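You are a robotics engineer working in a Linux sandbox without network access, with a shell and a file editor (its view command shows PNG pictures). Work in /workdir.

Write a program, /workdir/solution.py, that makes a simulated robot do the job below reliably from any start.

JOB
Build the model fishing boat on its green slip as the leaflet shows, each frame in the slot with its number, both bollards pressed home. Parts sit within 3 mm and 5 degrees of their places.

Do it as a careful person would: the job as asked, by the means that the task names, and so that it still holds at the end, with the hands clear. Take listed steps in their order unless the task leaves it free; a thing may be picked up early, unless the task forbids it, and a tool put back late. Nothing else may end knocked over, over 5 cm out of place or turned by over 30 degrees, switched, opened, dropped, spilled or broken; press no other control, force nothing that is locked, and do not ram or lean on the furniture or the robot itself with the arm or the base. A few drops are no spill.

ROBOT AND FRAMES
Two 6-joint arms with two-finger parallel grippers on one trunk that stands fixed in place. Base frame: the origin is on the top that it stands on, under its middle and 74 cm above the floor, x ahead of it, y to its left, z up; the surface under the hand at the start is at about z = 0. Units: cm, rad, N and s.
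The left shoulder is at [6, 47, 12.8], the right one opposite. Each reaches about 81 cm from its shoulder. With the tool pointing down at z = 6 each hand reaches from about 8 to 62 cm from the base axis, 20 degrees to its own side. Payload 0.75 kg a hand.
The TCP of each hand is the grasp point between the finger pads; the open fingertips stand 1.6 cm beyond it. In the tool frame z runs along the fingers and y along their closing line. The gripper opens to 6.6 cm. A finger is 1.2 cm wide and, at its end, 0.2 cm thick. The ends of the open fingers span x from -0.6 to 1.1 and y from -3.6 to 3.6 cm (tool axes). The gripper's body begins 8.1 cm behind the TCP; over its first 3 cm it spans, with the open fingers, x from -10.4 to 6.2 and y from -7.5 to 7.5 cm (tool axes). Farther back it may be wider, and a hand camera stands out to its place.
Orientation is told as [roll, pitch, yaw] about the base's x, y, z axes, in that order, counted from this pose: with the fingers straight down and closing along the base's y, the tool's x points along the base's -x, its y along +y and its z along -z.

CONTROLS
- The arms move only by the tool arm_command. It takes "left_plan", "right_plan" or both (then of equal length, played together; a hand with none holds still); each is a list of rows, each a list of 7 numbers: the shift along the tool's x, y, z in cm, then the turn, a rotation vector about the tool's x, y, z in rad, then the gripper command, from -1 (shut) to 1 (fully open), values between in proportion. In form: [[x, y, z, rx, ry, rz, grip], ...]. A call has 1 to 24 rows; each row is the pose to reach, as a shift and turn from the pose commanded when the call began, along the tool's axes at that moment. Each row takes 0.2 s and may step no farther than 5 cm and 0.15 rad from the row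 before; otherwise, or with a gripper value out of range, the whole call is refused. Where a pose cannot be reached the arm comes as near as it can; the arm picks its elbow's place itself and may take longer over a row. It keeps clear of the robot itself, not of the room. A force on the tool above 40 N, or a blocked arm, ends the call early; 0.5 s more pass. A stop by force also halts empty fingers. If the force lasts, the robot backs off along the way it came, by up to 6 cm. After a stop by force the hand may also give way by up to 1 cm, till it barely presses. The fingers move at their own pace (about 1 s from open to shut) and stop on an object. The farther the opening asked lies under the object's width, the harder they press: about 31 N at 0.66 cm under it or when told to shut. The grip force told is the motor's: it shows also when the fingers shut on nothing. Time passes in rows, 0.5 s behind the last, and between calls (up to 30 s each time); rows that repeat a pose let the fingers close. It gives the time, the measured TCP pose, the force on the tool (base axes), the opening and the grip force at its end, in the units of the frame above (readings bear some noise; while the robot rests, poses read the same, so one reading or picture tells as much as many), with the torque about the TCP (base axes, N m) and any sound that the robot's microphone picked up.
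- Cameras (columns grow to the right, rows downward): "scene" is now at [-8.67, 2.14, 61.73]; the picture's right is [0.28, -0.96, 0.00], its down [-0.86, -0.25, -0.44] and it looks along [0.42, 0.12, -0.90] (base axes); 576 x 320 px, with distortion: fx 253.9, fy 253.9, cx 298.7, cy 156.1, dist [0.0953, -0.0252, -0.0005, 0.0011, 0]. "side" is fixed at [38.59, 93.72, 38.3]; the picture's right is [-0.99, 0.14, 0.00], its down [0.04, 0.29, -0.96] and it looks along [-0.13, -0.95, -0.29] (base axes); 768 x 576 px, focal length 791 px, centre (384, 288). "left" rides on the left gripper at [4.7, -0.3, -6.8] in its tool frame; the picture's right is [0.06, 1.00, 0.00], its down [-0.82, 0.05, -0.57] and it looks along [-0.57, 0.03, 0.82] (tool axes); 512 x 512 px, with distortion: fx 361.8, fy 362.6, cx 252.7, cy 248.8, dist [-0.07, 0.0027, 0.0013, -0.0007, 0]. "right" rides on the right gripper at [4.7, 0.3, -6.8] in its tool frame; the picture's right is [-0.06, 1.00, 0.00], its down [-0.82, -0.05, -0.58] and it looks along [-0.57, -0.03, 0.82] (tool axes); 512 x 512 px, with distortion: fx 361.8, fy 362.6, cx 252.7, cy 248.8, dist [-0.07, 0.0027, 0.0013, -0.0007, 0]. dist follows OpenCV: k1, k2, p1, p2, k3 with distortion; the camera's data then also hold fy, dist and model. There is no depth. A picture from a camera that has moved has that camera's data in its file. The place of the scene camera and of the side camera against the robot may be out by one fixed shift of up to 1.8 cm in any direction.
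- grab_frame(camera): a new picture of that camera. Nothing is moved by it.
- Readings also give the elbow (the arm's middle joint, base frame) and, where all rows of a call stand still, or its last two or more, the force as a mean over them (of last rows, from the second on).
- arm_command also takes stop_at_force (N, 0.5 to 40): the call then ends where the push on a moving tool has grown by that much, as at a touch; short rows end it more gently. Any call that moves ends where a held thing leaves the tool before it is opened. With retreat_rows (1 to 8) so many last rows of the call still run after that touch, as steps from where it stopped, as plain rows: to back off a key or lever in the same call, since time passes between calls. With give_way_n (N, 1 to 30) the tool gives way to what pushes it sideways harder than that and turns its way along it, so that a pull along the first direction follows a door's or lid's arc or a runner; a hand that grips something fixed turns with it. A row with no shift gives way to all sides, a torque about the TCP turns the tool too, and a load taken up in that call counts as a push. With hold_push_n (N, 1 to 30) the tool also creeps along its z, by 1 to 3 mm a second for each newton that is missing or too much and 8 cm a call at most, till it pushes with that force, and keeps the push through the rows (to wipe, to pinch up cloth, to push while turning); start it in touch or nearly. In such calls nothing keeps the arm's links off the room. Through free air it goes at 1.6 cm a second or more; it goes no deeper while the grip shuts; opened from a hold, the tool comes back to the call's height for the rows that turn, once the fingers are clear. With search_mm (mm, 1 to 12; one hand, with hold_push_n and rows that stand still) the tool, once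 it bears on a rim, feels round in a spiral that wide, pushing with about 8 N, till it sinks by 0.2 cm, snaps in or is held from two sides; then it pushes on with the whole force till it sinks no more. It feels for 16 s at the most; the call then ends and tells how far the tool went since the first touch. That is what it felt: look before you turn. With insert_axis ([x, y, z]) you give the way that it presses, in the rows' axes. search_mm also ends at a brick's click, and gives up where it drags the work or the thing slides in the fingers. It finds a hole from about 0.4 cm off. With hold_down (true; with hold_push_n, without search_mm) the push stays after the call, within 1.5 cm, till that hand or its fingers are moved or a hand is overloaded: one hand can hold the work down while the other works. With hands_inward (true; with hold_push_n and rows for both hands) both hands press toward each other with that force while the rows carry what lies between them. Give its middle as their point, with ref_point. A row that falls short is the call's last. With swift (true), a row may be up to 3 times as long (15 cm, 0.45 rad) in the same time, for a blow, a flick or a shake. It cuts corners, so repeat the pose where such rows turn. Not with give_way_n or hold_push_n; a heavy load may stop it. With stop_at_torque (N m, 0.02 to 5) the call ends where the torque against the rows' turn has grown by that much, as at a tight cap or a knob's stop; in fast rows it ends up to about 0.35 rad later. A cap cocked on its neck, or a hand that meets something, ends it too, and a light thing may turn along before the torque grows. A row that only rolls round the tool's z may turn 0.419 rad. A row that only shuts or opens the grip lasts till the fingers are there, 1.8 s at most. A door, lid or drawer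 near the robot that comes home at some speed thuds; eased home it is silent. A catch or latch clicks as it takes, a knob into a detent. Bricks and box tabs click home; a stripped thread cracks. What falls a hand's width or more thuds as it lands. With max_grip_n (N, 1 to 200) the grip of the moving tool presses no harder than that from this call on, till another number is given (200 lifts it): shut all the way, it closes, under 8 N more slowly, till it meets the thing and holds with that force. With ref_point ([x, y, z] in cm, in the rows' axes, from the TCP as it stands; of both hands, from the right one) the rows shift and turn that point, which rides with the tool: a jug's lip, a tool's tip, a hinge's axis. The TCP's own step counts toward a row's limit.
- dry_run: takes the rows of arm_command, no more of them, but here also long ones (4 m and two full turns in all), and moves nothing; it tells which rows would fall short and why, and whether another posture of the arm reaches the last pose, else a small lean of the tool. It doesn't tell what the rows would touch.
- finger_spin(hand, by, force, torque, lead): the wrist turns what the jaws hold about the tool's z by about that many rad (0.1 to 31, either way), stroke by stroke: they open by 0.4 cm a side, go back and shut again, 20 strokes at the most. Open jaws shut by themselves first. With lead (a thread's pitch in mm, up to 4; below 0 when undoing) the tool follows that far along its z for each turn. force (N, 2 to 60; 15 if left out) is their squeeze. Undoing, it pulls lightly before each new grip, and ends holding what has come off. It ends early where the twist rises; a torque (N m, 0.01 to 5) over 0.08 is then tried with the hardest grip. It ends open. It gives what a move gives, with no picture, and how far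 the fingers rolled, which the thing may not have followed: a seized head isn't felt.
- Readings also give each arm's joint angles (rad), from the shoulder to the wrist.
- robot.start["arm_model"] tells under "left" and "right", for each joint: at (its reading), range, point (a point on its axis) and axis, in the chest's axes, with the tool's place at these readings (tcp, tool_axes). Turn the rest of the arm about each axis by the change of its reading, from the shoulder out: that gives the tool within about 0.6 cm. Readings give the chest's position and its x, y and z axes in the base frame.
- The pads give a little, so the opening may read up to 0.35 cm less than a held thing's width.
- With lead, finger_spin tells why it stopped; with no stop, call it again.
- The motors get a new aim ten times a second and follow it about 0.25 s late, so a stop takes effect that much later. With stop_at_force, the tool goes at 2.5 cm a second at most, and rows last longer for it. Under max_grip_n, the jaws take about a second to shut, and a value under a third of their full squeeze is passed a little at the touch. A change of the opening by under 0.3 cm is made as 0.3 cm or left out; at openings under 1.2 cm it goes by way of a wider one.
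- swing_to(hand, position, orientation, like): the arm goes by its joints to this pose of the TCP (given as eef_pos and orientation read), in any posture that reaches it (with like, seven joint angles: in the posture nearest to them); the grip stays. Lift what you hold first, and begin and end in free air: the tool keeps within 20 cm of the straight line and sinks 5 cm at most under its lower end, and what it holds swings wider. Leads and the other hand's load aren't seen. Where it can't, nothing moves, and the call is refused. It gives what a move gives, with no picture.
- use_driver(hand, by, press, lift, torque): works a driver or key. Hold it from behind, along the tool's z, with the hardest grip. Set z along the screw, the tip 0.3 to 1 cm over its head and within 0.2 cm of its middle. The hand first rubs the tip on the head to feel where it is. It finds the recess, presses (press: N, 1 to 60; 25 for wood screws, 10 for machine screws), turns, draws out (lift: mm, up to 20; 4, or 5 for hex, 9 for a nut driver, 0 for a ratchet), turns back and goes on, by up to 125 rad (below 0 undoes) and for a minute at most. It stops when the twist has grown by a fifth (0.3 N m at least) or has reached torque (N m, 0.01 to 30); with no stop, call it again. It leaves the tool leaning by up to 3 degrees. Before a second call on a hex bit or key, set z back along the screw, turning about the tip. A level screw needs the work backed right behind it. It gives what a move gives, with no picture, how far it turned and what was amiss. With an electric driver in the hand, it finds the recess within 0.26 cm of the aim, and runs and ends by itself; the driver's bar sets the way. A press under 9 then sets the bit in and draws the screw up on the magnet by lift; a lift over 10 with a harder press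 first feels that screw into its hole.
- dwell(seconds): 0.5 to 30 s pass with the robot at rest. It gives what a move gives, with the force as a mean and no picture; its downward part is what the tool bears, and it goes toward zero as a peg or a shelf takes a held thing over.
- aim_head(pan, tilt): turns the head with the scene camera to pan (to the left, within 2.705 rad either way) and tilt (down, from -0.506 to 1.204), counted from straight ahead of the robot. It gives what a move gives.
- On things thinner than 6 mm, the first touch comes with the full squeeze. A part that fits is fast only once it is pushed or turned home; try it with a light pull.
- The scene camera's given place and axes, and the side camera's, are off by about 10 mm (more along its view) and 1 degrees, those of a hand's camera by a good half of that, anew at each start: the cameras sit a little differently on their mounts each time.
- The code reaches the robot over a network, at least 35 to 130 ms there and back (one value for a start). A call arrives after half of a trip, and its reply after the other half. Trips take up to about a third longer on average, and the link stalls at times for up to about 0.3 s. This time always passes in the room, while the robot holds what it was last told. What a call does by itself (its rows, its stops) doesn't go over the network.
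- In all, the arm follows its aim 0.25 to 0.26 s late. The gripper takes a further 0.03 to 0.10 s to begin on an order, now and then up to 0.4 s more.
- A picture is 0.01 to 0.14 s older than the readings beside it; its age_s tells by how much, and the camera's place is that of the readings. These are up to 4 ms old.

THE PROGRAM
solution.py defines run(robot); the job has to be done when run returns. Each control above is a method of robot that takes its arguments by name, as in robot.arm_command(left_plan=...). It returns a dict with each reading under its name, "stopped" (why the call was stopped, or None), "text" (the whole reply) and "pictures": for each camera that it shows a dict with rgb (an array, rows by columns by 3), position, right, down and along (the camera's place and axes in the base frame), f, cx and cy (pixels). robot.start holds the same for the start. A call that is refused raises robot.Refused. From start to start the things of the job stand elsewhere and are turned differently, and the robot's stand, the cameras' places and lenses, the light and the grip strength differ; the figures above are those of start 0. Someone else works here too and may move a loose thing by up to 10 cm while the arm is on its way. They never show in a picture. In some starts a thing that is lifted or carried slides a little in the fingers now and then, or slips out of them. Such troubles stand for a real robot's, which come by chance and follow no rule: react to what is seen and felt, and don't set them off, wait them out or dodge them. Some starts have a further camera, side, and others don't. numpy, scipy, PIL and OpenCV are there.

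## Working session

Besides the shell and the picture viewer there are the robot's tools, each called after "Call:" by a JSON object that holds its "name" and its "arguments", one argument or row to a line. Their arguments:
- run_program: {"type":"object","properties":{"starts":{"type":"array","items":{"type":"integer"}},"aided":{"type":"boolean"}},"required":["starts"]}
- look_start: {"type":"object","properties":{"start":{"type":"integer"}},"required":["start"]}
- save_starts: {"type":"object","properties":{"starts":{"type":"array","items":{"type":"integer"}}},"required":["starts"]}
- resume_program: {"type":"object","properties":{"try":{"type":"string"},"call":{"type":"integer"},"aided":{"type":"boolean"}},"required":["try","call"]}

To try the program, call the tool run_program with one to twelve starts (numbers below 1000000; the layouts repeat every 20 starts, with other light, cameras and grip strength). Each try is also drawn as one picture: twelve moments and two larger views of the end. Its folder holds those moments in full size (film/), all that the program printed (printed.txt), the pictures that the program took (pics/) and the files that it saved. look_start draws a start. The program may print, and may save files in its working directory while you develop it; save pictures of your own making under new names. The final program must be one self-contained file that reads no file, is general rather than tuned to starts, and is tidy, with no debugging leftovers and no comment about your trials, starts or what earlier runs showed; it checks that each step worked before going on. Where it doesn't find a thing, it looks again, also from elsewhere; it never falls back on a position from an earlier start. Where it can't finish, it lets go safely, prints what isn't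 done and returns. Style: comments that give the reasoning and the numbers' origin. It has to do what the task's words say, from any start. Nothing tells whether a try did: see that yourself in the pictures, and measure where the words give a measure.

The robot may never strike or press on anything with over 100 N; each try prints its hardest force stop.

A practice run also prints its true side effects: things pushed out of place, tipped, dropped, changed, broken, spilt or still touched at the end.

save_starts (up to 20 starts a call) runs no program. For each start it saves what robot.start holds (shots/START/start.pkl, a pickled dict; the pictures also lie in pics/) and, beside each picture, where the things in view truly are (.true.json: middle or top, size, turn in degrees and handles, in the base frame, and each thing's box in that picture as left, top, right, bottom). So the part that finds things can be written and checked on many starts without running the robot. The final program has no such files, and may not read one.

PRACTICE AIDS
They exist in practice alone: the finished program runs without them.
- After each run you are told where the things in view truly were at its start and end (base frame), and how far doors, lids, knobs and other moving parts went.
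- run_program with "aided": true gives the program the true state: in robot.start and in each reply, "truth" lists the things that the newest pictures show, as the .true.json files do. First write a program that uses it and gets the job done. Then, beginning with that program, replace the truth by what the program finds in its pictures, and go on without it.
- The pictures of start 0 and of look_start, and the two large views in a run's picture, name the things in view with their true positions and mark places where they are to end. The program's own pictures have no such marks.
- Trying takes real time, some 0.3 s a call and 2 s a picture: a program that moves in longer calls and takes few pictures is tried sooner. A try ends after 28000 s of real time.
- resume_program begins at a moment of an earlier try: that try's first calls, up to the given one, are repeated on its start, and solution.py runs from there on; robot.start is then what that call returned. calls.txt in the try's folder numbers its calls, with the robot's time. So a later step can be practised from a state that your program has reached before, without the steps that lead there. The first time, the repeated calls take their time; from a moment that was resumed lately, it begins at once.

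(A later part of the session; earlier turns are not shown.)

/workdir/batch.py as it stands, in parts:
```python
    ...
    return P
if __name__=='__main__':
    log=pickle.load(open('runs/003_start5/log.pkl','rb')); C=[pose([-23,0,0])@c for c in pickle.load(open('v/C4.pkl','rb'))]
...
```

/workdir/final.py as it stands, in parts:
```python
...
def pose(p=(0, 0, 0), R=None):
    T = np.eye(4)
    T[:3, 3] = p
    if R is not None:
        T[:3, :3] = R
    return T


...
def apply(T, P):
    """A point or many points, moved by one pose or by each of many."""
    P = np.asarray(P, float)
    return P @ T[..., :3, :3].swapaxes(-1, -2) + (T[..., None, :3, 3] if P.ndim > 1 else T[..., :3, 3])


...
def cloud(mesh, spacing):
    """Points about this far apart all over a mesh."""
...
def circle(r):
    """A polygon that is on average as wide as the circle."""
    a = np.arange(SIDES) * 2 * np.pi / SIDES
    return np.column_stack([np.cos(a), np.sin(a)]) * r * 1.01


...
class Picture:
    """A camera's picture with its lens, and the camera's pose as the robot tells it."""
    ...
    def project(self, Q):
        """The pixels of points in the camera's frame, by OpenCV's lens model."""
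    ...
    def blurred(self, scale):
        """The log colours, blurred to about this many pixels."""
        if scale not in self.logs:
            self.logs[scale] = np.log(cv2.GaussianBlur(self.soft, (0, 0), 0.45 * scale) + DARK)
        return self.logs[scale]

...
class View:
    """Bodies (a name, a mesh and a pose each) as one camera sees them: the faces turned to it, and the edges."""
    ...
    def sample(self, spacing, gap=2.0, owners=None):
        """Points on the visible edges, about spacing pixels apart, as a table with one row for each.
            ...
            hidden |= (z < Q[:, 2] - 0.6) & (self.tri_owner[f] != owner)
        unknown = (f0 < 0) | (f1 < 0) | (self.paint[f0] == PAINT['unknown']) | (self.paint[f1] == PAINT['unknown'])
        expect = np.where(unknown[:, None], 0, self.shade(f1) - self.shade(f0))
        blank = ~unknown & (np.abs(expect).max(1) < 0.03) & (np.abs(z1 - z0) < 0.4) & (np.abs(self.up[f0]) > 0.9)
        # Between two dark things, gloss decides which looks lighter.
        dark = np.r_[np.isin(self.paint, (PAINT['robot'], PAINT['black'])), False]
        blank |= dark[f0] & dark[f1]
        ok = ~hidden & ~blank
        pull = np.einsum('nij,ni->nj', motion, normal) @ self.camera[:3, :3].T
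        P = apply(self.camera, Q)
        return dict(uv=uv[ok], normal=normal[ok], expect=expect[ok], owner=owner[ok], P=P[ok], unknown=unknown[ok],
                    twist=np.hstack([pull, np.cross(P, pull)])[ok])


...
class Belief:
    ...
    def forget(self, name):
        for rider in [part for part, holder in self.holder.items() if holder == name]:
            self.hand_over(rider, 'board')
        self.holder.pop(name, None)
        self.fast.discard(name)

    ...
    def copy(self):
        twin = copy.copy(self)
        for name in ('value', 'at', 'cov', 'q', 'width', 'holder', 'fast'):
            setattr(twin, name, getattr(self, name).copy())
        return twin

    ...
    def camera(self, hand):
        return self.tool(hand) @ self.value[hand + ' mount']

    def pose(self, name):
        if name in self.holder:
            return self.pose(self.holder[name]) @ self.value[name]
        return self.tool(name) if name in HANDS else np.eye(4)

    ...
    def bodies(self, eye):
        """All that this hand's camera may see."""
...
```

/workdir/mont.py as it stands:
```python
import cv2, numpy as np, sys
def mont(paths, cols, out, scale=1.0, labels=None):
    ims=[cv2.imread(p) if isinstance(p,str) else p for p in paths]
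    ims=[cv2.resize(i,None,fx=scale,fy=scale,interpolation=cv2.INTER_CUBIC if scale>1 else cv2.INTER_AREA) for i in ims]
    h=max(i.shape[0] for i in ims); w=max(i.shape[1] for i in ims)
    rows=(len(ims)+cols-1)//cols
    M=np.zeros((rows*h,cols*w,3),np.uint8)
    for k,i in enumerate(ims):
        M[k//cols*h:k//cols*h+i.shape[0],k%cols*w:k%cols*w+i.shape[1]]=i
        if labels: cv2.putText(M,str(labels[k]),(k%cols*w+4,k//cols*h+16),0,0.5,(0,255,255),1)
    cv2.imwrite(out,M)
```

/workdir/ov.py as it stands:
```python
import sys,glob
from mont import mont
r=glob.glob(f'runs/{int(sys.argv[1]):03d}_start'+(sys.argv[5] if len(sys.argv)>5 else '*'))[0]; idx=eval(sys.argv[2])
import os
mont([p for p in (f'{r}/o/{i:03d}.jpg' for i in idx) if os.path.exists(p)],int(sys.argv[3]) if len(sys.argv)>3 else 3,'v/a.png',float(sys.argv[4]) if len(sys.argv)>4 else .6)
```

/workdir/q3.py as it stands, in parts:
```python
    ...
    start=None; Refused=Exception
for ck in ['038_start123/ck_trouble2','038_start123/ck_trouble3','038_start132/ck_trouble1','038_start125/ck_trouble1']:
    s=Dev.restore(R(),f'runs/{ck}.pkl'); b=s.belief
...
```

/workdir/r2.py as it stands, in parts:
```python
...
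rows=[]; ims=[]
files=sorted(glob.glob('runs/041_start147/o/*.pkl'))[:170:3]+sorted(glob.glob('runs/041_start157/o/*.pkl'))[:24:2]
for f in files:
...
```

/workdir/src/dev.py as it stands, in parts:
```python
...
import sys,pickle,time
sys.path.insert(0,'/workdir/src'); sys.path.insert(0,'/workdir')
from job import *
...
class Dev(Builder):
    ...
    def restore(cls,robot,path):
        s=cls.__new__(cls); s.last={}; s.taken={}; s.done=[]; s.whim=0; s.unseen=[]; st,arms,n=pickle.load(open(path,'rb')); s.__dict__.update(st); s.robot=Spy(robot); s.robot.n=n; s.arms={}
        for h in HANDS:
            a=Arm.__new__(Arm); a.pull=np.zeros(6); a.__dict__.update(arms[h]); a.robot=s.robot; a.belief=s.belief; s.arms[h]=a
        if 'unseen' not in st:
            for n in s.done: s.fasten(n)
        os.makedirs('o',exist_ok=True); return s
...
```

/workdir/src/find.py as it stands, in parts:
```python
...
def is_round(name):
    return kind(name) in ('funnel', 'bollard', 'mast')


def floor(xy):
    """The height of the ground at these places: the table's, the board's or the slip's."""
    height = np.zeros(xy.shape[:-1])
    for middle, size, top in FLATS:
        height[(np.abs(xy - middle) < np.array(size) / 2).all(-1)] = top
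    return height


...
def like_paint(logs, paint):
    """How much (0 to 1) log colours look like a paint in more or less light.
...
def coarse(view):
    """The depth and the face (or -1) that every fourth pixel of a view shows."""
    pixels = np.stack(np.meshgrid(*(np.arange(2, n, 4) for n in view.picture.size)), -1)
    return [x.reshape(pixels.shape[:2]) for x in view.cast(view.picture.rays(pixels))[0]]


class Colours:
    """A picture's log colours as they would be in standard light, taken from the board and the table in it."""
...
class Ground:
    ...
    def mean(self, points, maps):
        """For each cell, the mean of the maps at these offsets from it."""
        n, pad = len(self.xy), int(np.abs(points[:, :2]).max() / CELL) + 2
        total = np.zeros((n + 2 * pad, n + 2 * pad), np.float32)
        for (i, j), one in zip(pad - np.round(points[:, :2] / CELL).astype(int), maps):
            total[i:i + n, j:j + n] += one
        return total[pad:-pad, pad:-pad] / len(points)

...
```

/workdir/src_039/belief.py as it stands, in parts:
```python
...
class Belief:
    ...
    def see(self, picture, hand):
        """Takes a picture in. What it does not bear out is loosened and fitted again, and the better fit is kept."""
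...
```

```bash
cd /workdir && for s in 147 157; do echo == $s; sed -n '/BEGUN/,$p' runs/042_start$s/printed.txt | grep -v "^ *$" | cut -c1-220 | head -70; done
```

```text
== 147
BEGUN 34 [-28.   5.]
CHECKPOINT found call 46
plan keel right 1.07 put 0.52 [0.  0.  3.9] [ 0.    0.5  -0.87] [-0.    0.87  0.5 ]
  [20 r keel] jump 0.3 
  [21 r keel] jump 0.5 
at grasp [ 1.   0.7 -1.5] mm [ 0.   0.1 -0.1] deg
width 0.4 33.0
STOP [0.61 0.74 0.84 0.43 1.25 2.12] [0.61 0.78 0.84 0.43 1.25 2.12] ['t: 127.4', "right joints allow a turn about the tool's z of: [0.873, -5.061]", 'stopped in row 8 (right hand): the held thing left the tool; the comm
keel: the right arm stopped short: stopped in row 8 (right hand): the held thing left the tool; the commanded pose is now the measured one
RECOVER keel
CHECKPOINT trouble1 call 58
The keel has left the fingers.
  [22 r recover] jump 0.3 boat:0.99/542
  [23 r recover] jump 0.6 board:0.53/240
      keel edge 0.01/154 merit 0.01 [-1.  0.  0.] [26.7  0.5  0.3]
      keel edge 0.01/156 merit 0.00 [1. 0. 0.] [26.1  0.5  1.2]
      keel edge 0.33/167 merit 0.26 [1. 0. 0.] [26.5 -2.1  1.6]
      keel edge 0.06/187 merit 0.04 [-1.  0.  0.] [25.9 -4.7  1.2]
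      keel edge 0.33/213 merit 0.25 [1. 0. 0.] [25.6  4.9  1.3]
      keel edge 0.67/492 merit 0.56 [ 0. -0.  1.] [23.1  0.1  5.3]
  [24 r recover] jump 0.7 keel:0.37/374 boat:1.00/152
      rival 0.56 [  0.37 374.  ] 0.0 [23.   0.1  5.4] [-0.16 -0.01  0.99]
      rival 0.26 [  0.14 206.  ] 0.0 [26.5 -1.9  1.7] [ 0.97 -0.19  0.13]
refuted keel [23.3 -0.1  5.4]
  [25 r recover] jump 0.6 
  [26 r recover] jump 0.7 boat:0.98/83
  [27 r recover] jump 0.4 board:0.44/368 boat:0.90/327
      rummage 12.3 [(array([14.7, -0.4,  5.5]), array([0.6 , 0.01, 0.8 ])), (array([20.2,  3.3,  2.4]), array([-0.99,  0.  , -0.13])), (array([22.1, -4.5,  4.7]), array([0.55, 0.02, 0.84]))]
  [28 r recover] jump 0.6 boat:0.98/324
      keel edge 0.10/207 merit 0.07 [1. 0. 0.] [22.3  5.3  1.2]
      keel edge 0.08/200 merit 0.06 [-1.  0.  0.] [22.3  4.5  1.2]
      keel edge 0.09/222 merit 0.06 [1. 0. 0.] [22.3  3.7  1.2]
      keel edge 0.09/211 merit 0.07 [-1.  0.  0.] [22.3  6.1  1.2]
      keel edge 0.01/213 merit 0.01 [-1.  0.  0.] [22.5 -0.7  1.2]
      keel edge 0.04/374 merit 0.02 [0.6 0.  0.8] [14.7 -0.4  5.5]
refuted keel [14.7 -0.4  5.5]
  [29 r recover] jump 0.3 boat:0.88/133
      keel edge 0.08/168 merit 0.06 [-1.  0.  0.] [26.2  1.3  1.2]
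      keel edge 0.08/216 merit 0.06 [1. 0. 0.] [26.  -0.1  1.2]
      keel edge 0.15/190 merit 0.12 [1. 0. 0.] [26.  -1.5  1.2]
      keel edge 0.02/210 merit 0.02 [-1.  0.  0.] [26.  -0.5  1.2]
      keel edge 0.08/139 merit 0.07 [-1.  0.  0.] [26.   2.7  1.2]
      keel edge 0.07/332 merit 0.05 [-1.   0.  -0.1] [20.2  3.3  2.4]
refuted keel [20.2  3.3  2.4]
  [30 r recover] jump 0.5 boat:0.95/426
      keel edge 0.09/152 merit 0.07 [1. 0. 0.] [22.6 -6.5  1.2]
      keel edge 0.03/66 merit 0.02 [-1.  0.  0.] [22.6 -8.3  1.2]
      keel edge 0.14/136 merit 0.10 [1. 0. 0.] [22.6 -2.7  1.2]
      keel edge 0.10/161 merit 0.08 [1. 0. 0.] [22.6 -5.1  1.2]
      keel edge 0.17/166 merit 0.12 [-1.  0.  0.] [22.6 -6.5  1.2]
      keel edge 0.02/131 merit 0.02 [0.5 0.  0.8] [22.1 -4.5  4.7]
refuted keel [22.1 -4.5  4.7]
  [31 r recover] jump 0.3 boat:0.91/373
      keel edge 0.04/152 merit 0.03 [1. 0. 0.] [22.4 -1.1  1.2]
      keel edge 0.12/150 merit 0.09 [-1.  0.  0.] [22.4  1.3  1.2]
      keel edge 0.16/144 merit 0.12 [-1.  0.  0.] [22.4 -0.3  1.2]
      keel edge 0.11/142 merit 0.08 [1. 0. 0.] [22.4 -2.5  1.2]
      keel edge 0.08/175 merit 0.06 [-1.  0.  0.] [22.4 -2.1  1.2]
  [32 r recover] jump 0.4 
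      keel edge 0.04/114 merit 0.03 [-1.  0.  0.] [21.2  4.8  1.2]
      keel edge 0.03/133 merit 0.02 [-1.  0.  0.] [21.2  2.8  1.2]
      keel edge 0.03/68 merit 0.02 [-1.  0.  0.] [21.2  1.   1.2]
      keel edge 0.03/131 merit 0.02 [1. 0. 0.] [21.2  2.4  1.2]
      keel edge 0.06/70 merit 0.04 [1. 0. 0.] [21.2  1.   1.2]
  [33 r recover] jump 0.4 boat:0.99/311
      keel edge 0.40/297 merit 0.34 [-1.  0.  0.] [25.5  4.9  1.8]
      keel edge 0.13/227 merit 0.09 [-1.  0.  0.] [26.2  0.3  1.2]
      keel edge 0.42/437 merit 0.33 [-1.  0.  0.] [25.3  2.3  1.3]
      keel edge 0.44/461 merit 0.35 [1. 0. 0.] [24.8  0.9  1.6]
      keel edge 0.36/350 merit 0.29 [1. 0. 0.] [25.5 -0.9  1.6]
== 157
BEGUN 38 [-27.7  -5.4]
CHECKPOINT found call 54
plan keel left 1.07 put 0.53 [0.  0.  3.9] [ 0.   -0.5  -0.87] [ 0.   -0.87  0.5 ]
  [22 l keel] jump 1.7 
  [23 l keel] jump 0.3 
at grasp [ 0.2 -0.4 -1.4] mm [0.1 0.1 0.1] deg
width 0.4 33.1
  [24 l keel] jump 0.7 keel:0.89/150
in hand [ 0.4 -0.  -1.1] mm [-0.2  0.2 -0. ] deg
LET GO keel [23.  -2.2  7.8]
keel: let go for practice
RECOVER keel
CHECKPOINT trouble1 call 70
The keel has left the fingers.
  [25 l recover] jump 2.0 boat:0.98/503
  [26 l recover] jump 1.3 boat:0.98/105
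      keel edge 0.00/244 merit 0.00 [1. 0. 0.] [22.9 -2.5  1.2]
      keel edge 0.01/241 merit 0.00 [-1.  0.  0.] [22.9 -1.3  1.2]
      keel edge 0.01/233 merit 0.01 [-1.  0.  0.] [22.9 -2.7  1.2]
      keel edge 0.11/108 merit 0.07 [-1.  0.  0.] [22.9  3.7  1.2]
      keel edge 0.04/167 merit 0.03 [1. 0. 0.] [22.7  4.9  1.2]
      keel edge 0.29/486 merit 0.20 [-0.  0.  1.] [23.3 -0.1  5.3]
refuted keel [23.3 -0.1  5.3]
  [27 l recover] jump 0.4 board:0.40/461 boat:0.87/188
   picture dropped
  [28 l recover] jump 1.3 boat:1.00/55
  [29 l recover] jump 1.2 boat:0.93/88
      rummage 18.9 [(array([14.4,  0.8,  2. ]), array([1.  , 0.01, 0.06])), (array([14.4,  1.8,  2.1]), array([1.  , 0.  , 0.07]))]
  [30 l recover] jump 0.6 boat:1.00/106
      keel edge 0.06/240 merit 0.04 [1. 0. 0.] [24.2 -3.7  1.2]
      keel edge 0.04/253 merit 0.03 [1. 0. 0.] [24.2 -5.1  1.2]
      keel edge 0.06/341 merit 0.05 [-1.  0.  0.] [24.2 -4.9  1.2]
      keel edge 0.01/251 merit 0.01 [-1.  0.  0.] [24.2 -6.3  1.2]
      keel edge 0.04/104 merit 0.03 [1. 0. 0.] [24.2 -6.5  1.2]
      keel edge 0.05/256 merit 0.03 [1.  0.  0.1] [14.4  0.8  2. ]
refuted keel [14.4  0.8  2. ]
  [31 l recover] jump 0.5 boat:0.96/172
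      keel edge 0.08/373 merit 0.06 [1. 0. 0.] [24.2 -4.9  1.2]
      keel edge 0.05/227 merit 0.03 [-1.  0.  0.] [24.2 -4.1  1.2]
      keel edge 0.04/206 merit 0.03 [1. 0. 0.] [24.2 -3.5  1.2]
      keel edge 0.01/138 merit 0.01 [1. 0. 0.] [23.  -2.1  1.2]
      keel edge 0.03/153 merit 0.02 [-1.  0.  0.] [23.2 -2.5  1.2]
      keel edge 0.36/355 merit 0.25 [1.  0.  0.1] [14.5  1.7  2. ]
  [32 l recover] jump 1.0 keel:0.07/307 boat:0.90/243
      rival 0.25 [  0.31 301.  ] 0.0 [14.7  1.7  2. ] [0.97 0.14 0.18]
refuted keel [14.4  1.8  2.1]
  [33 l recover] jump 0.8 boat:0.97/150
      keel edge 0.00/263 merit 0.00 [-1.  0.  0.] [22.9 -1.5  1.2]
      keel edge 0.01/294 merit 0.01 [1. 0. 0.] [22.9 -2.9  1.2]
      keel edge 0.00/244 merit 0.00 [-1.  0.  0.] [22.9 -3.3  1.2]
      keel edge 0.03/166 merit 0.02 [-1.  0.  0.] [22.9 -8.7  1.2]
      keel edge 0.01/269 merit 0.01 [1. 0. 0.] [22.9 -1.5  1.2]
  [34 l recover] jump 1.0 boat:0.99/235
      keel edge 0.02/279 merit 0.01 [1. 0. 0.] [22.9 -1.3  1.2]
      keel edge 0.01/275 merit 0.01 [-1.  0.  0.] [22.9 -0.9  1.2]
      keel edge 0.00/147 merit 0.00 [1. 0. 0.] [22.9 -2.7  1.2]
      keel edge 0.06/217 merit 0.04 [-1.  0.  0.] [22.9 -2.3  1.2]
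      keel edge 0.02/266 merit 0.01 [-1.  0.  0.] [22.9 -7.3  1.2]
  [35 l recover] jump 0.3 boat:0.93/220
      keel edge 0.11/191 merit 0.08 [1. 0. 0.] [25.5 -3.9  1.2]
      keel edge 0.07/154 merit 0.05 [1. 0. 0.] [22.5 -3.1  1.2]
      keel edge 0.05/180 merit 0.04 [-1.  0.  0.] [25.1 -3.1  1.2]
      keel edge 0.11/103 merit 0.08 [1. 0. 0.] [22.5 -1.7  1.2]
      keel edge 0.14/107 merit 0.10 [-1.  0.  0.] [22.5 -1.5  1.2]
not found ['keel']
  [36 l recover] jump 1.2 boat:0.98/116
  [37 l recover] jump 0.9 boat:0.95/136
  [38 l recover] jump 1.0 boat:0.97/206
      rummage 18.0 [(array([14.3,  1.1,  2.2]), array([1.  , 0.01, 0.1 ])), (array([14.3,  2. ,  2.3]), array([0.99, 0.04, 0.1 ])), (array([14.1,  3.2,  2.5]), array([0.99, 0.02, 0.11]))]
  [39 l recover] jump 1.2 boat:0.99/266
```

```bash
cd /workdir && python ov.py 042 "[23,24,25,26,27,33]" 3 .8 147 && cp v/a.png v/b.png && python ov.py 042 "[26,27,28,29,36,37]" 3 .8 157
```

```text
(no output)
```

View /workdir/v/b.png

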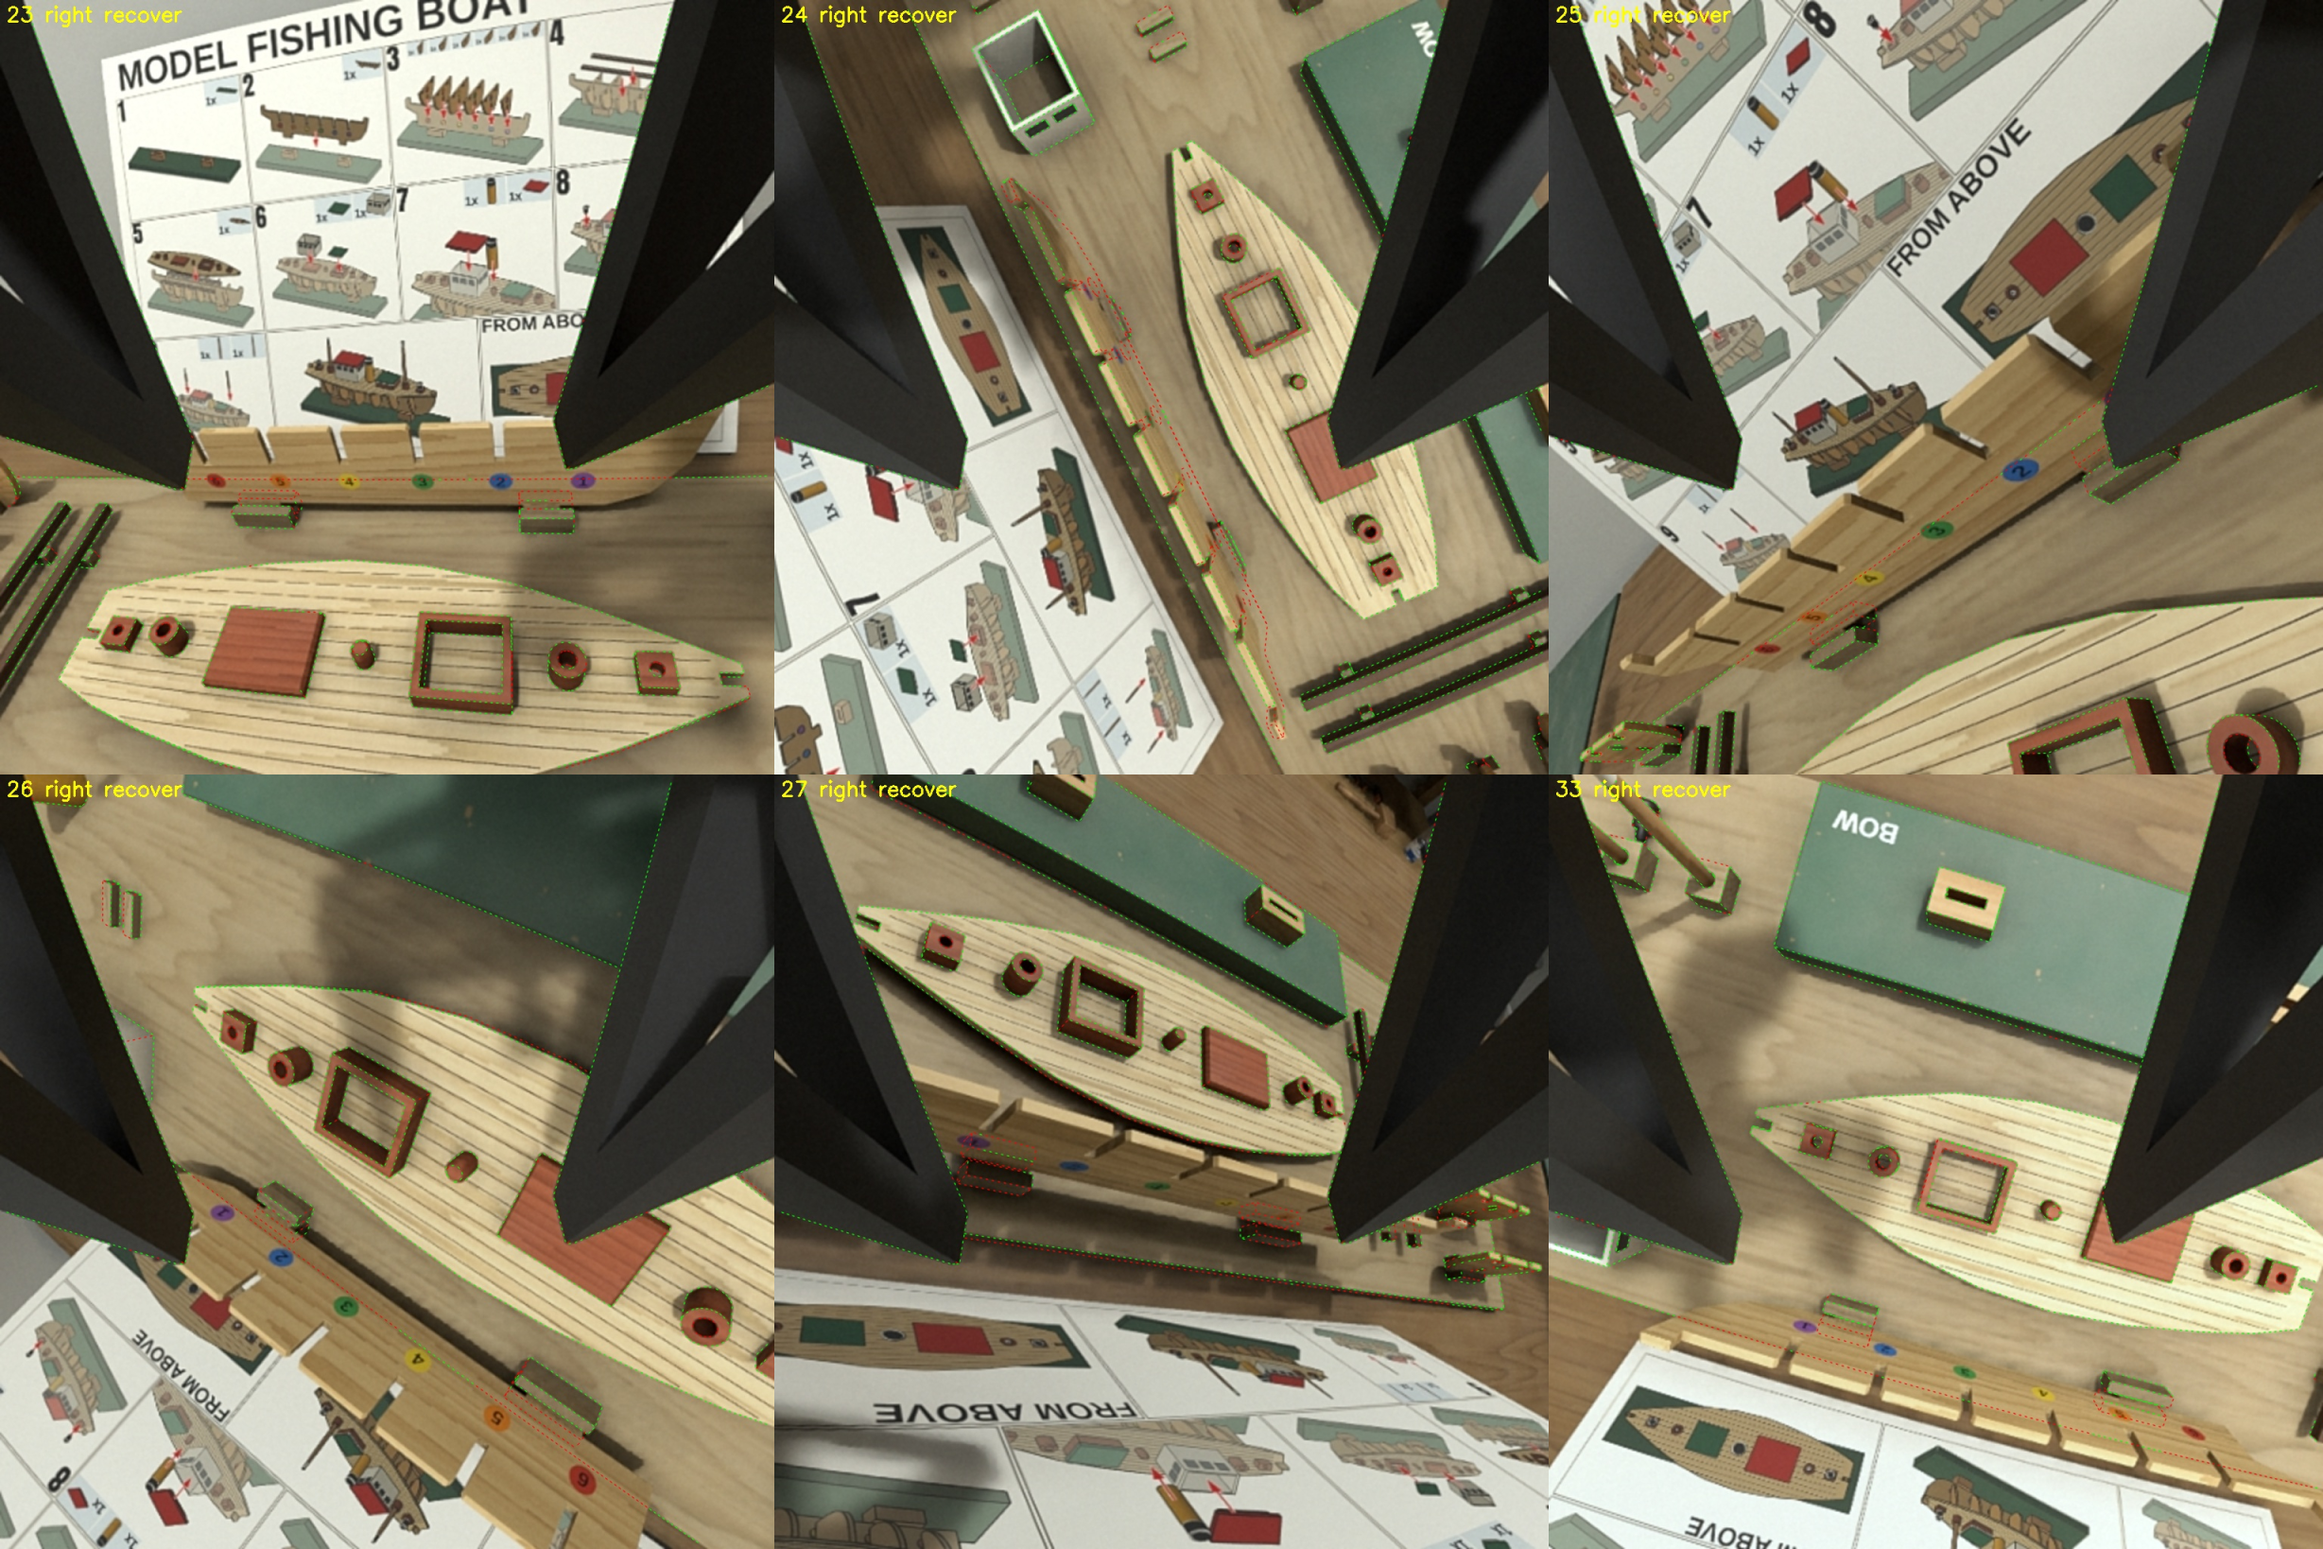

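View /workdir/v/a.png

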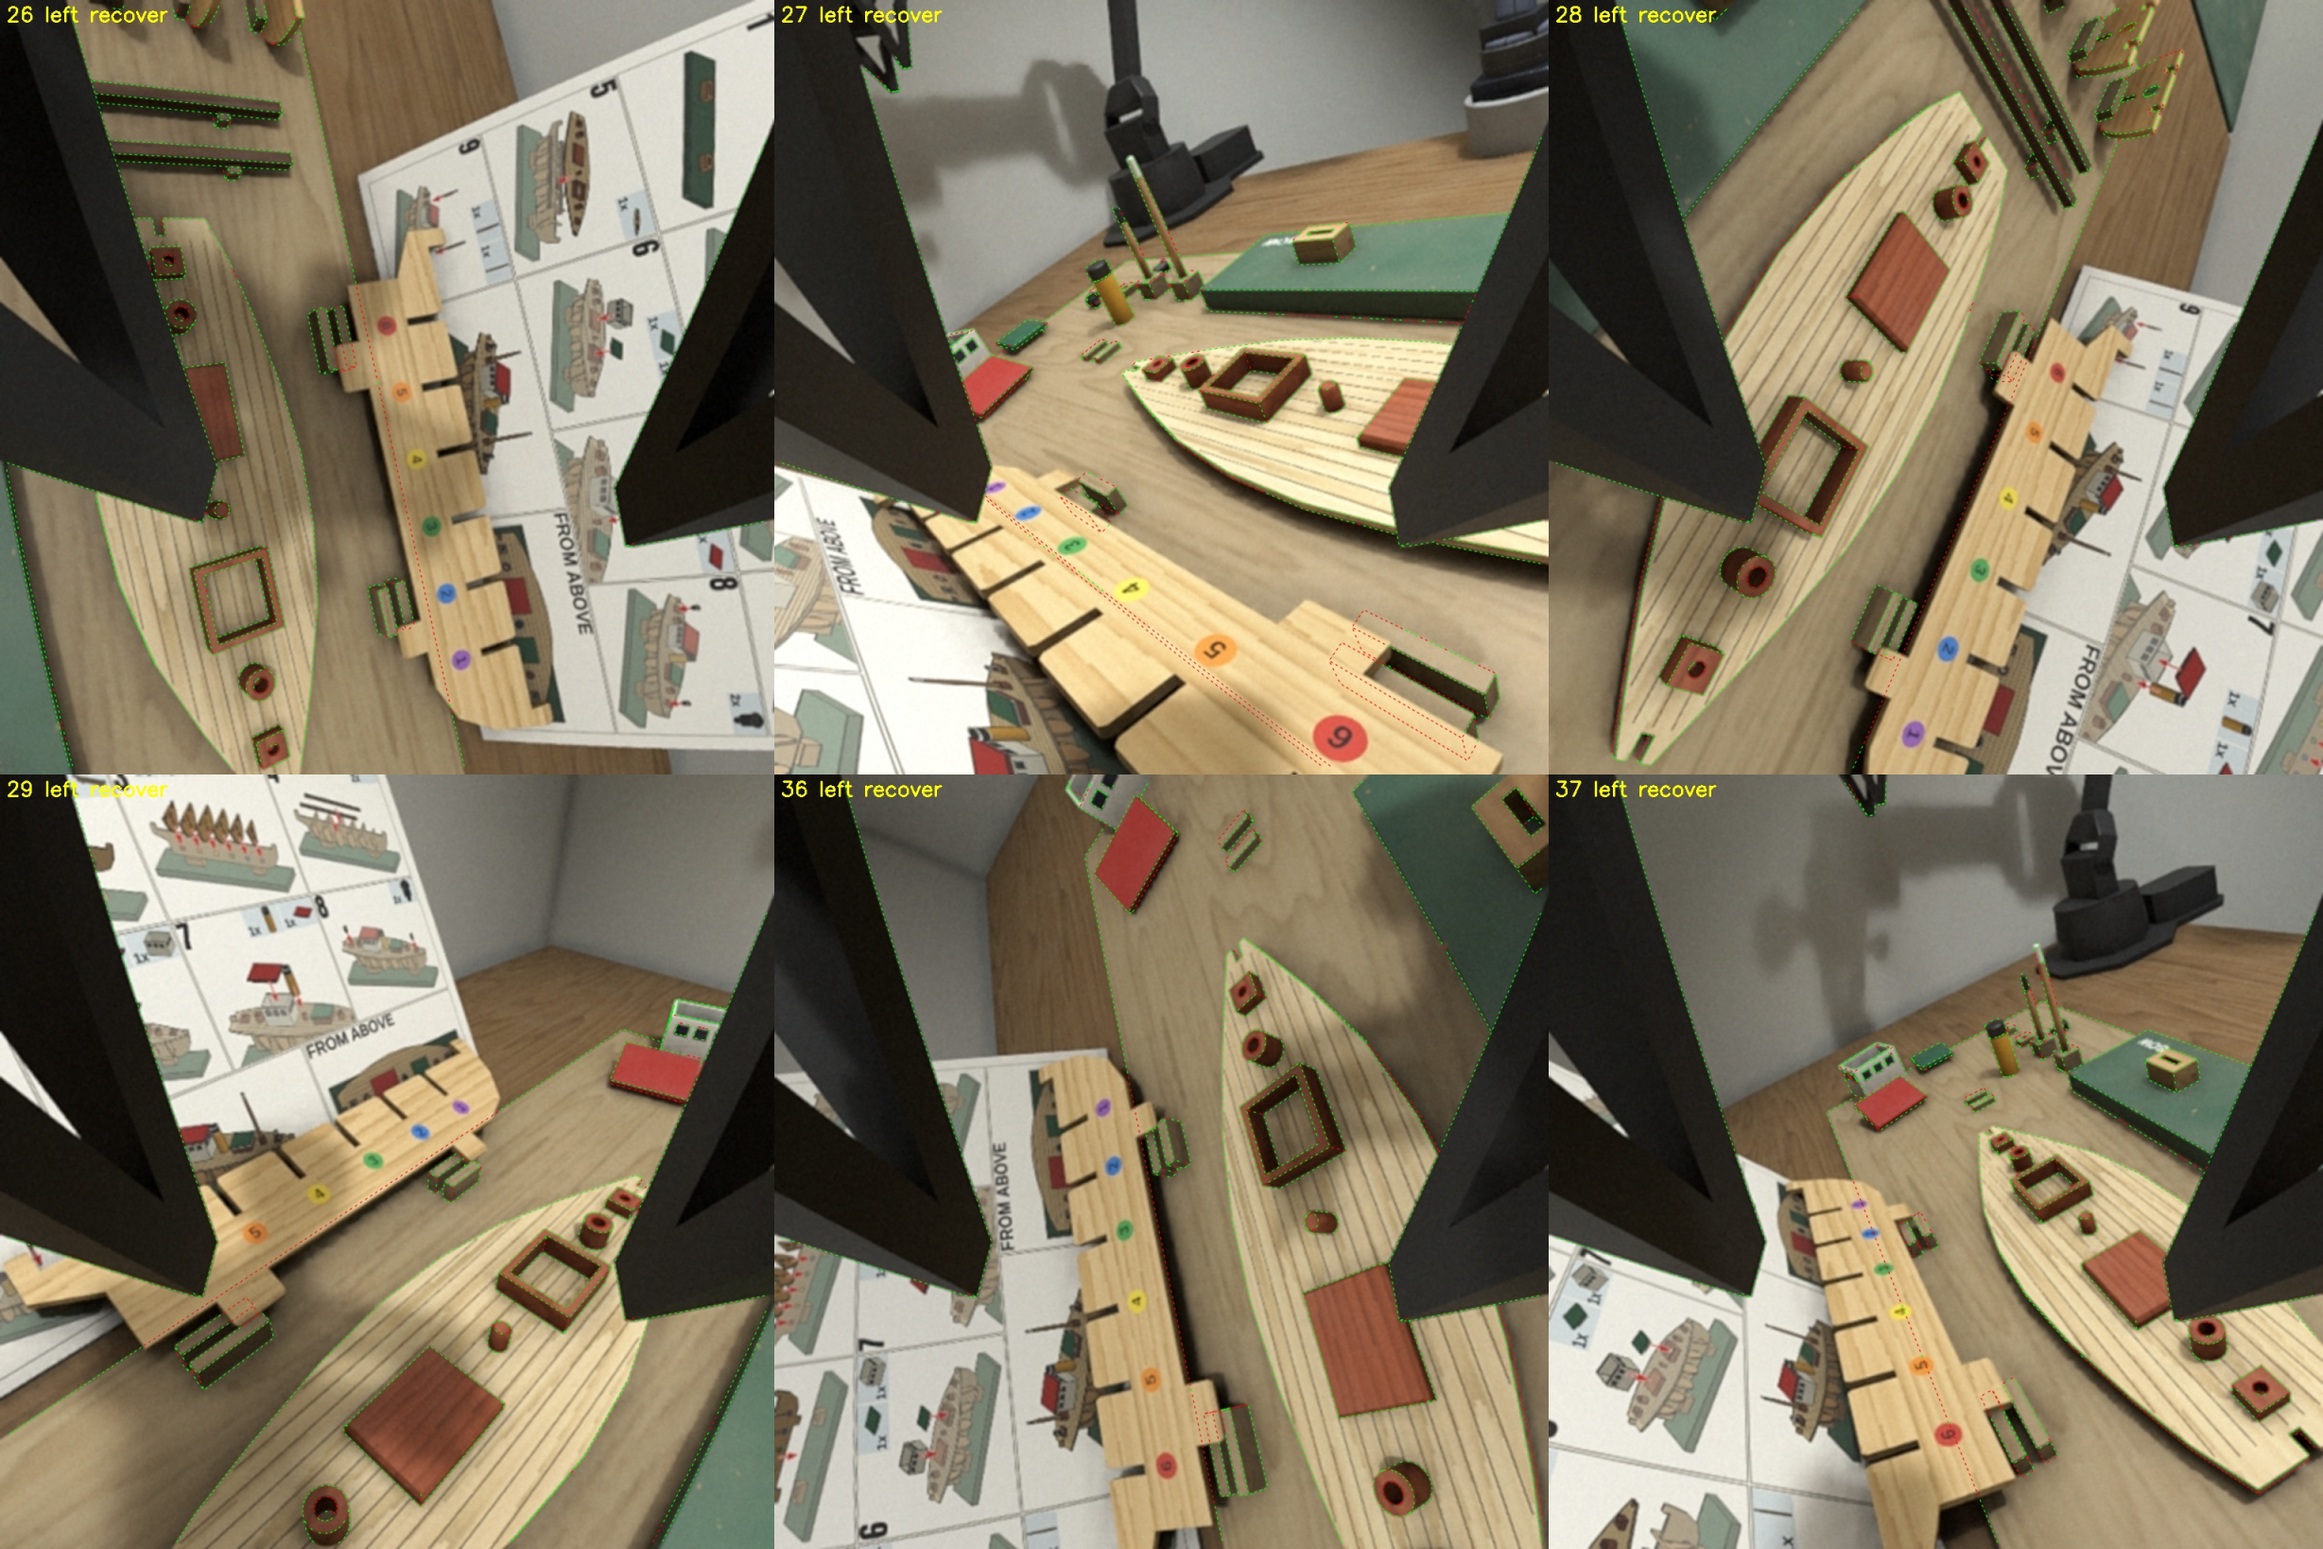

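```bash
cd /workdir && grep -c . runs/03[789]*/printed.txt 2>/dev/null | tr '\n' ' '; echo; grep -H "left the tool" runs/0*/printed.txt | grep -v STOP | cut -c1-150; ls runs/039_start147 runs/038_start121; cat ov.py
```

```text
runs/042_start147/printed.txt:keel: the right arm stopped short: stopped in row 8 (right hand): the held thing left the tool; the commanded pose is no
runs/038_start121:
o

runs/039_start147:
import sys,glob
from mont import mont
r=glob.glob(f'runs/{int(sys.argv[1]):03d}_start'+(sys.argv[5] if len(sys.argv)>5 else '*'))[0]; idx=eval(sys.argv[2])
import os
mont([p for p in (f'{r}/o/{i:03d}.jpg' for i in idx) if os.path.exists(p)],int(sys.argv[3]) if len(sys.argv)>3 else 3,'v/a.png',float(sys.argv[4]) if len(sys.argv)>4 else .6)
```

```bash
cd /workdir && cat > src/stray.py <<'EOF'
from scipy.spatial.distance import cdist
from find import *

# ---- Finding a part that has been dropped, and may lie in any way ----

BINS = 12                             # edges are sorted into this many directions


def spaced(weights, count):
    """Picks count items evenly by their weights: the index of each pick, and how far into its item it falls."""
    at = (np.arange(count) + 0.5) / count * weights.sum()
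    k = np.searchsorted(np.cumsum(weights), at)
    return k, ((np.cumsum(weights)[k] - at) / weights[k])[:, None]


class Marks:
    """Points by which a part is known: some on its edges, and some on each of its paints, however small."""

    def __init__(self, name):
        mesh = MESHES[name]
        (A, B), sides = mesh.V[mesh.E[:, :2].T], mesh.N[mesh.E[:, 2:].T]
        length = np.linalg.norm(B - A, axis=1) * (np.abs((sides[0] * sides[1]).sum(1)) < 0.999)
        k, t = spaced(length, 150 if is_round(name) else 70)
        self.ways, self.sharp = np.float32((B - A)[k] / length[k, None]), mesh.sharp[k]
        points, normals, self.paints = [(A[k] + t * (B - A)[k])], [sides[:, k]], np.unique(mesh.paint)
        a, b, c = mesh.V[mesh.F.T]
        size = np.linalg.norm(np.cross(b - a, c - a), axis=1) / 2
        for paint in self.paints:
            k, t = spaced(size * (mesh.paint == paint), int(np.clip(size[mesh.paint == paint].sum() / 2, 4, 20)))
            points.append(a[k] + np.sqrt(t) * ((b + c) / 2 - a)[k])
            normals.append([mesh.N[k]] * 2)
        self.points, self.normals = np.float32(np.concatenate(points)), np.float32(np.concatenate(normals, axis=1))
        self.layers = BINS + np.repeat(np.arange(len(self.paints)), [len(P) for P in points[1:]])


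class Traces:
    """What a picture shows that nothing known accounts for: edges of each direction, and patches of a part's paints."""

    def __init__(self, belief, picture, hand, marks, point):
        self.picture, self.camera, self.marks = picture, belief.camera(hand), marks
        view = View(picture, self.camera, belief.bodies(hand))
        depth, face = coarse(view)
        # The leaflet's place is known too roughly to say that it hides anything.
        depth[view.paint[face] == PAINT['unknown']] += 3
        self.depth = cv2.erode(np.float32(depth), np.ones((2, 2)))
        dx, dy = (cv2.Sobel(picture.blurred(2), cv2.CV_32F, k, 1 - k) for k in (1, 0))
        # Wood grain steps by less than 0.1 in log colour; the kernel gives about 3.5 times the step.
        edge = cv2.Canny(np.int16(1000 * dx), np.int16(1000 * dy), 250, 500, L2gradient=True) > 0
        facing = np.arctan2(2 * (dx * dy).sum(-1), (dx * dx - dy * dy).sum(-1)) / 2
        S, masks = view.sample(1.5), []
        for angle in np.arange(BINS) * np.pi / BINS:
            known = np.zeros(edge.shape, np.uint8)
            u, v = S['uv'][np.abs(S['normal'] @ (np.sin(angle), -np.cos(angle))) < 0.6].round().astype(int).T
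            known[v, u] = 1
            masks.append(edge & (np.abs(np.sin(facing - angle)) < 0.25) & (cv2.dilate(known, np.ones((5, 5))) == 0))
        logs = Colours(picture, view).logs
        expected = like_paint(logs, cv2.resize(np.uint8(view.paint[face]), picture.size.tolist(), interpolation=0))
        masks += [cv2.medianBlur(np.uint8(like_paint(logs, paint) > expected.clip(0.2)), 3) > 0 for paint in marks.paints]
        # The maps have half the picture's size, and tell the distance in cm as it is at the point.
        self.pixel = 2 * np.linalg.norm(self.camera[:3, 3] - point) / picture.f[0]
        self.distance = np.array([cv2.distanceTransform(np.uint8(~mask), cv2.DIST_L2, 3)[::2, ::2] for mask in masks])
        self.distance = (self.distance * np.float32(self.pixel / 2)).clip(max=100)

    def worth(self, poses, blur):
        """For each of many poses of the part, how many more of its marks show within blur (cm) than by chance.

        In clutter, such as the deck's planks or the leaflet, chance is higher."""
        marks, n, window = self.marks, len(self.marks.ways), (int(8 / self.pixel),) * 2
        maps = np.array([near - cv2.blur(near, window).clip(0.25) for near in 1 / (1 + (self.distance / blur) ** 2)])
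        worth = []
        for C in np.array_split(np.float32(inv(self.camera) @ poses), len(poses) // 2000 + 1):
            Q, along = np.float32(apply(C, marks.points)), marks.ways @ C[:, :3, :3].swapaxes(1, 2)
            eye = -np.einsum('nij,ni->nj', C[:, :3, :3], C[:, :3, 3])
            a, b = (eye @ N.T > (N * marks.points).sum(1) for N in marks.normals)
            uv = self.picture.project(Q)
            shown = (a | b) & (uv > 0).all(-1) & (uv < self.picture.size - 1).all(-1)
            shown[:, :n] &= (a != b)[:, :n] | marks.sharp
            u, v = np.where(shown[..., None], uv / 2, 0).astype(int).transpose(2, 0, 1)
            shown &= self.depth[v // 2, u // 2] > Q[..., 2] - 1
            du, dv = (along[..., k] - Q[:, :n, k] / Q[:, :n, 2] * along[..., 2] for k in (0, 1))
            way = np.round(np.arctan2(du, -dv) * BINS / np.pi).astype(int) % BINS
            worth.append((shown[:, :n] * np.hypot(du, dv) * maps[way, v[:, :n], u[:, :n]]).sum(1)
                         + (shown[:, n:] * maps[marks.layers, v[:, n:], u[:, n:]]).sum(1))
        return np.concatenate(worth)


def rummage(name, traces, lost, spread, perch, hints, rng, count=200000):
    """Up to three poses, best first, in which a part would account for the traces.

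    It lies within about spread (cm) of the pose lost, on the ground or up to perch above it; or close to a hint."""
    mesh, points = MESHES[name], traces[0].marks.points
    spoke = points - mesh.centre
    lever = np.sqrt((spoke ** 2).sum(1).mean() - (spoke ** 2).mean(0))

    def shaken(T, copies, size):
        """Copies of the poses, each shifted and turned at random so that its marks move by about size (cm)."""
        T = np.repeat(np.reshape(T, (-1, 4, 4)), copies, axis=0)
        step = np.tile(np.eye(4), (len(T), 1, 1))
        step[:, :3, :3] = Rot.from_rotvec(rng.standard_normal((len(T), 3)) * np.minimum(size / lever, 2)).as_matrix()
        step[:, :3, 3] = mesh.centre - step[:, :3, :3] @ mesh.centre
        T = T @ step
        T[:, :3, 3] += rng.standard_normal((len(T), 3)) * size
        return T

    def height(T):
        return (T[:, 2, :3] @ points.T).min(1) + T[:, 2, 3] - floor(apply(T, mesh.centre)[:, :2])

    swarm = shaken(lost, count, spread)
    swarm[:, 2, 3] += rng.exponential(0.4, count) + rng.uniform(-perch, perch, count).clip(0) - height(swarm)
    swarm = np.concatenate([swarm, shaken(hints, 2000, 0.4)])
    # The best of the swarm breed, and the blur shrinks with their number.
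    for blur in (0.6, 0.5, 0.4, 0.3, 0.25, 0.2, 0.15, 0.12, 0.1, 0.1):
        worth = sum(one.worth(swarm, blur) for one in traces) - 10 * (-0.2 - height(swarm)).clip(0)
        order = np.argsort(-worth)[:int(3000 * blur)]
        best, worth = swarm[order], worth[order]
        swarm = np.concatenate([best, shaken(best, 15, 0.6 * blur)])
    found = []
    for T in best[worth > max(0.6 * worth[0], 3)]:
        if all(cdist(apply(T, points), apply(known, cloud(mesh, 0.3))).min(1).max() > 1 for known in found):
            found.append(T)
    debug('      rummage', worth[0].round(1), [(apply(T, mesh.centre).round(1), T[2, :3].round(2)) for T in found[:3]])
    return found[:3]
EOF
cat > r1.py <<'EOF'
import sys; sys.path.insert(0,'/workdir/src')
from dev import *
from mont import mont
CASES=[('041_start147','frame 2',[66,67,71],'trouble3',(11.2,29.6,3.8)),('041_start147','frame 2',[68,70,74],'trouble3',(11.2,29.6,3.8)),('041_start147','frame 3',[79,82,84],'trouble4',(20.4,34.7,2.9)),
 ('041_start147','frame 3',[80,81,83],'trouble4',(20.4,34.7,2.9)),('041_start157','keel',[25,27,28],'trouble1',(21.4,-.5,5.4)),('041_start147','frame 6',[143,144,147],'trouble8',(0.3,38.6,3.6)),
 ('042_start147','keel',[25,26,27],'trouble1',(23.4,.2,5.4)),('042_start157','keel',[27,28,29],'trouble1',(27.5,-2.6,3.8)),('042_start157','keel',[36,37,38],'trouble1',(27.5,-2.6,3.8))]
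class R: start=None; Refused=Exception
def load(run,name,k):
    data,hand,b=pickle.load(open(f'runs/{run}/o/{k:03d}.pkl','rb')); b.forget(name); pic=Picture(data); b.see(pic,hand); return b,pic,hand
if __name__=='__main__':
  ims=[]
  for run,name,ks,ck,truth in [CASES[int(i)] for i in sys.argv[1].split(',')]:
    lost=Dev.restore(R(),f'runs/{run}/ck_{ck}.pkl').belief.pose(name); m=apply(lost,MESHES[name].centre)
    L=[load(run,name,k) for k in ks]; t=time.process_time(); marks=Marks(name); tr=[Traces(*x,marks,np.r_[m[:2],3]) for x in L]
    best=rummage(name,tr,lost,3.5,5,[lost],np.random.default_rng(0))
    print(name,ks,'%.0f s'%(time.process_time()-t),'truth',truth,'lost',m.round(1))
    for (b,pic,hand),one in zip(L,tr):
        im=pic.rgb[...,::-1].copy(); D=one.distance.repeat(2,1).repeat(2,2); im[D[BINS:].min(0)==0]=(255,0,255); im[D[:BINS].min(0)==0]=(255,255,0)
        if best:
            S=View(pic,b.camera(hand),[(name,MESHES[name],best[0])]).sample(2)
            for u,v in S['uv'].round().astype(int): cv2.circle(im,(u,v),1,(0,0,255),-1)
        ims.append(im)
  mont(ims,6 if len(ims)>6 else 3,sys.argv[2] if len(sys.argv)>2 else 'v/a.png',.5)
EOF
python r1.py 0,1,2,3,5 v/b.png & python r1.py 4,6,7,8; wait
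```

```text
      rummage 51.0 [(array([11.1, 29.6,  3.8]), array([0.69, 0.01, 0.72]))]
frame 2 [66, 67, 71] 12 s truth (11.2, 29.6, 3.8) lost [11.1 31.9 11.1]
      rummage 44.9 [(array([11.1, 29.9,  4.1]), array([ 0.75, -0.  ,  0.66]))]
frame 2 [68, 70, 74] 12 s truth (11.2, 29.6, 3.8) lost [11.1 31.9 11.1]
      rummage 46.9 [(array([20.4, 34.6,  2.9]), array([-0.01, -0.72,  0.7 ]))]
frame 3 [79, 82, 84] 12 s truth (20.4, 34.7, 2.9) lost [22.1 34.6 10.4]
      rummage 43.2 [(array([20.4, 34.6,  2.8]), array([ 0.01, -0.74,  0.67]))]
frame 3 [80, 81, 83] 12 s truth (20.4, 34.7, 2.9) lost [22.1 34.6 10.4]
      rummage 36.2 [(array([ 0.4, 38.6,  3.6]), array([-0.78,  0.01,  0.63]))]
frame 6 [143, 144, 147] 12 s truth (0.3, 38.6, 3.6) lost [ 0.2 36.2 10.2]
      rummage 34.2 [(array([21.4, -0.4,  5.3]), array([-0.02,  0.02,  1.  ]))]
keel [25, 27, 28] 15 s truth (21.4, -0.5, 5.4) lost [21.6 -0.7 11.6]
      rummage 43.9 [(array([23.4,  0.1,  5.4]), array([-0.05, -0.01,  1.  ]))]
keel [25, 26, 27] 16 s truth (23.4, 0.2, 5.4) lost [23.4  0.1  8.5]
      rummage 44.9 [(array([27.1, -2.2,  3.8]), array([-0.95,  0.01,  0.31]))]
keel [27, 28, 29] 15 s truth (27.5, -2.6, 3.8) lost [23.  -2.3 10.1]
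      rummage 36.9 [(array([27.1, -2.2,  4. ]), array([-0.95, -0.  ,  0.31]))]
keel [36, 37, 38] 15 s truth (27.5, -2.6, 3.8) lost [23.  -2.3 10.1]
```

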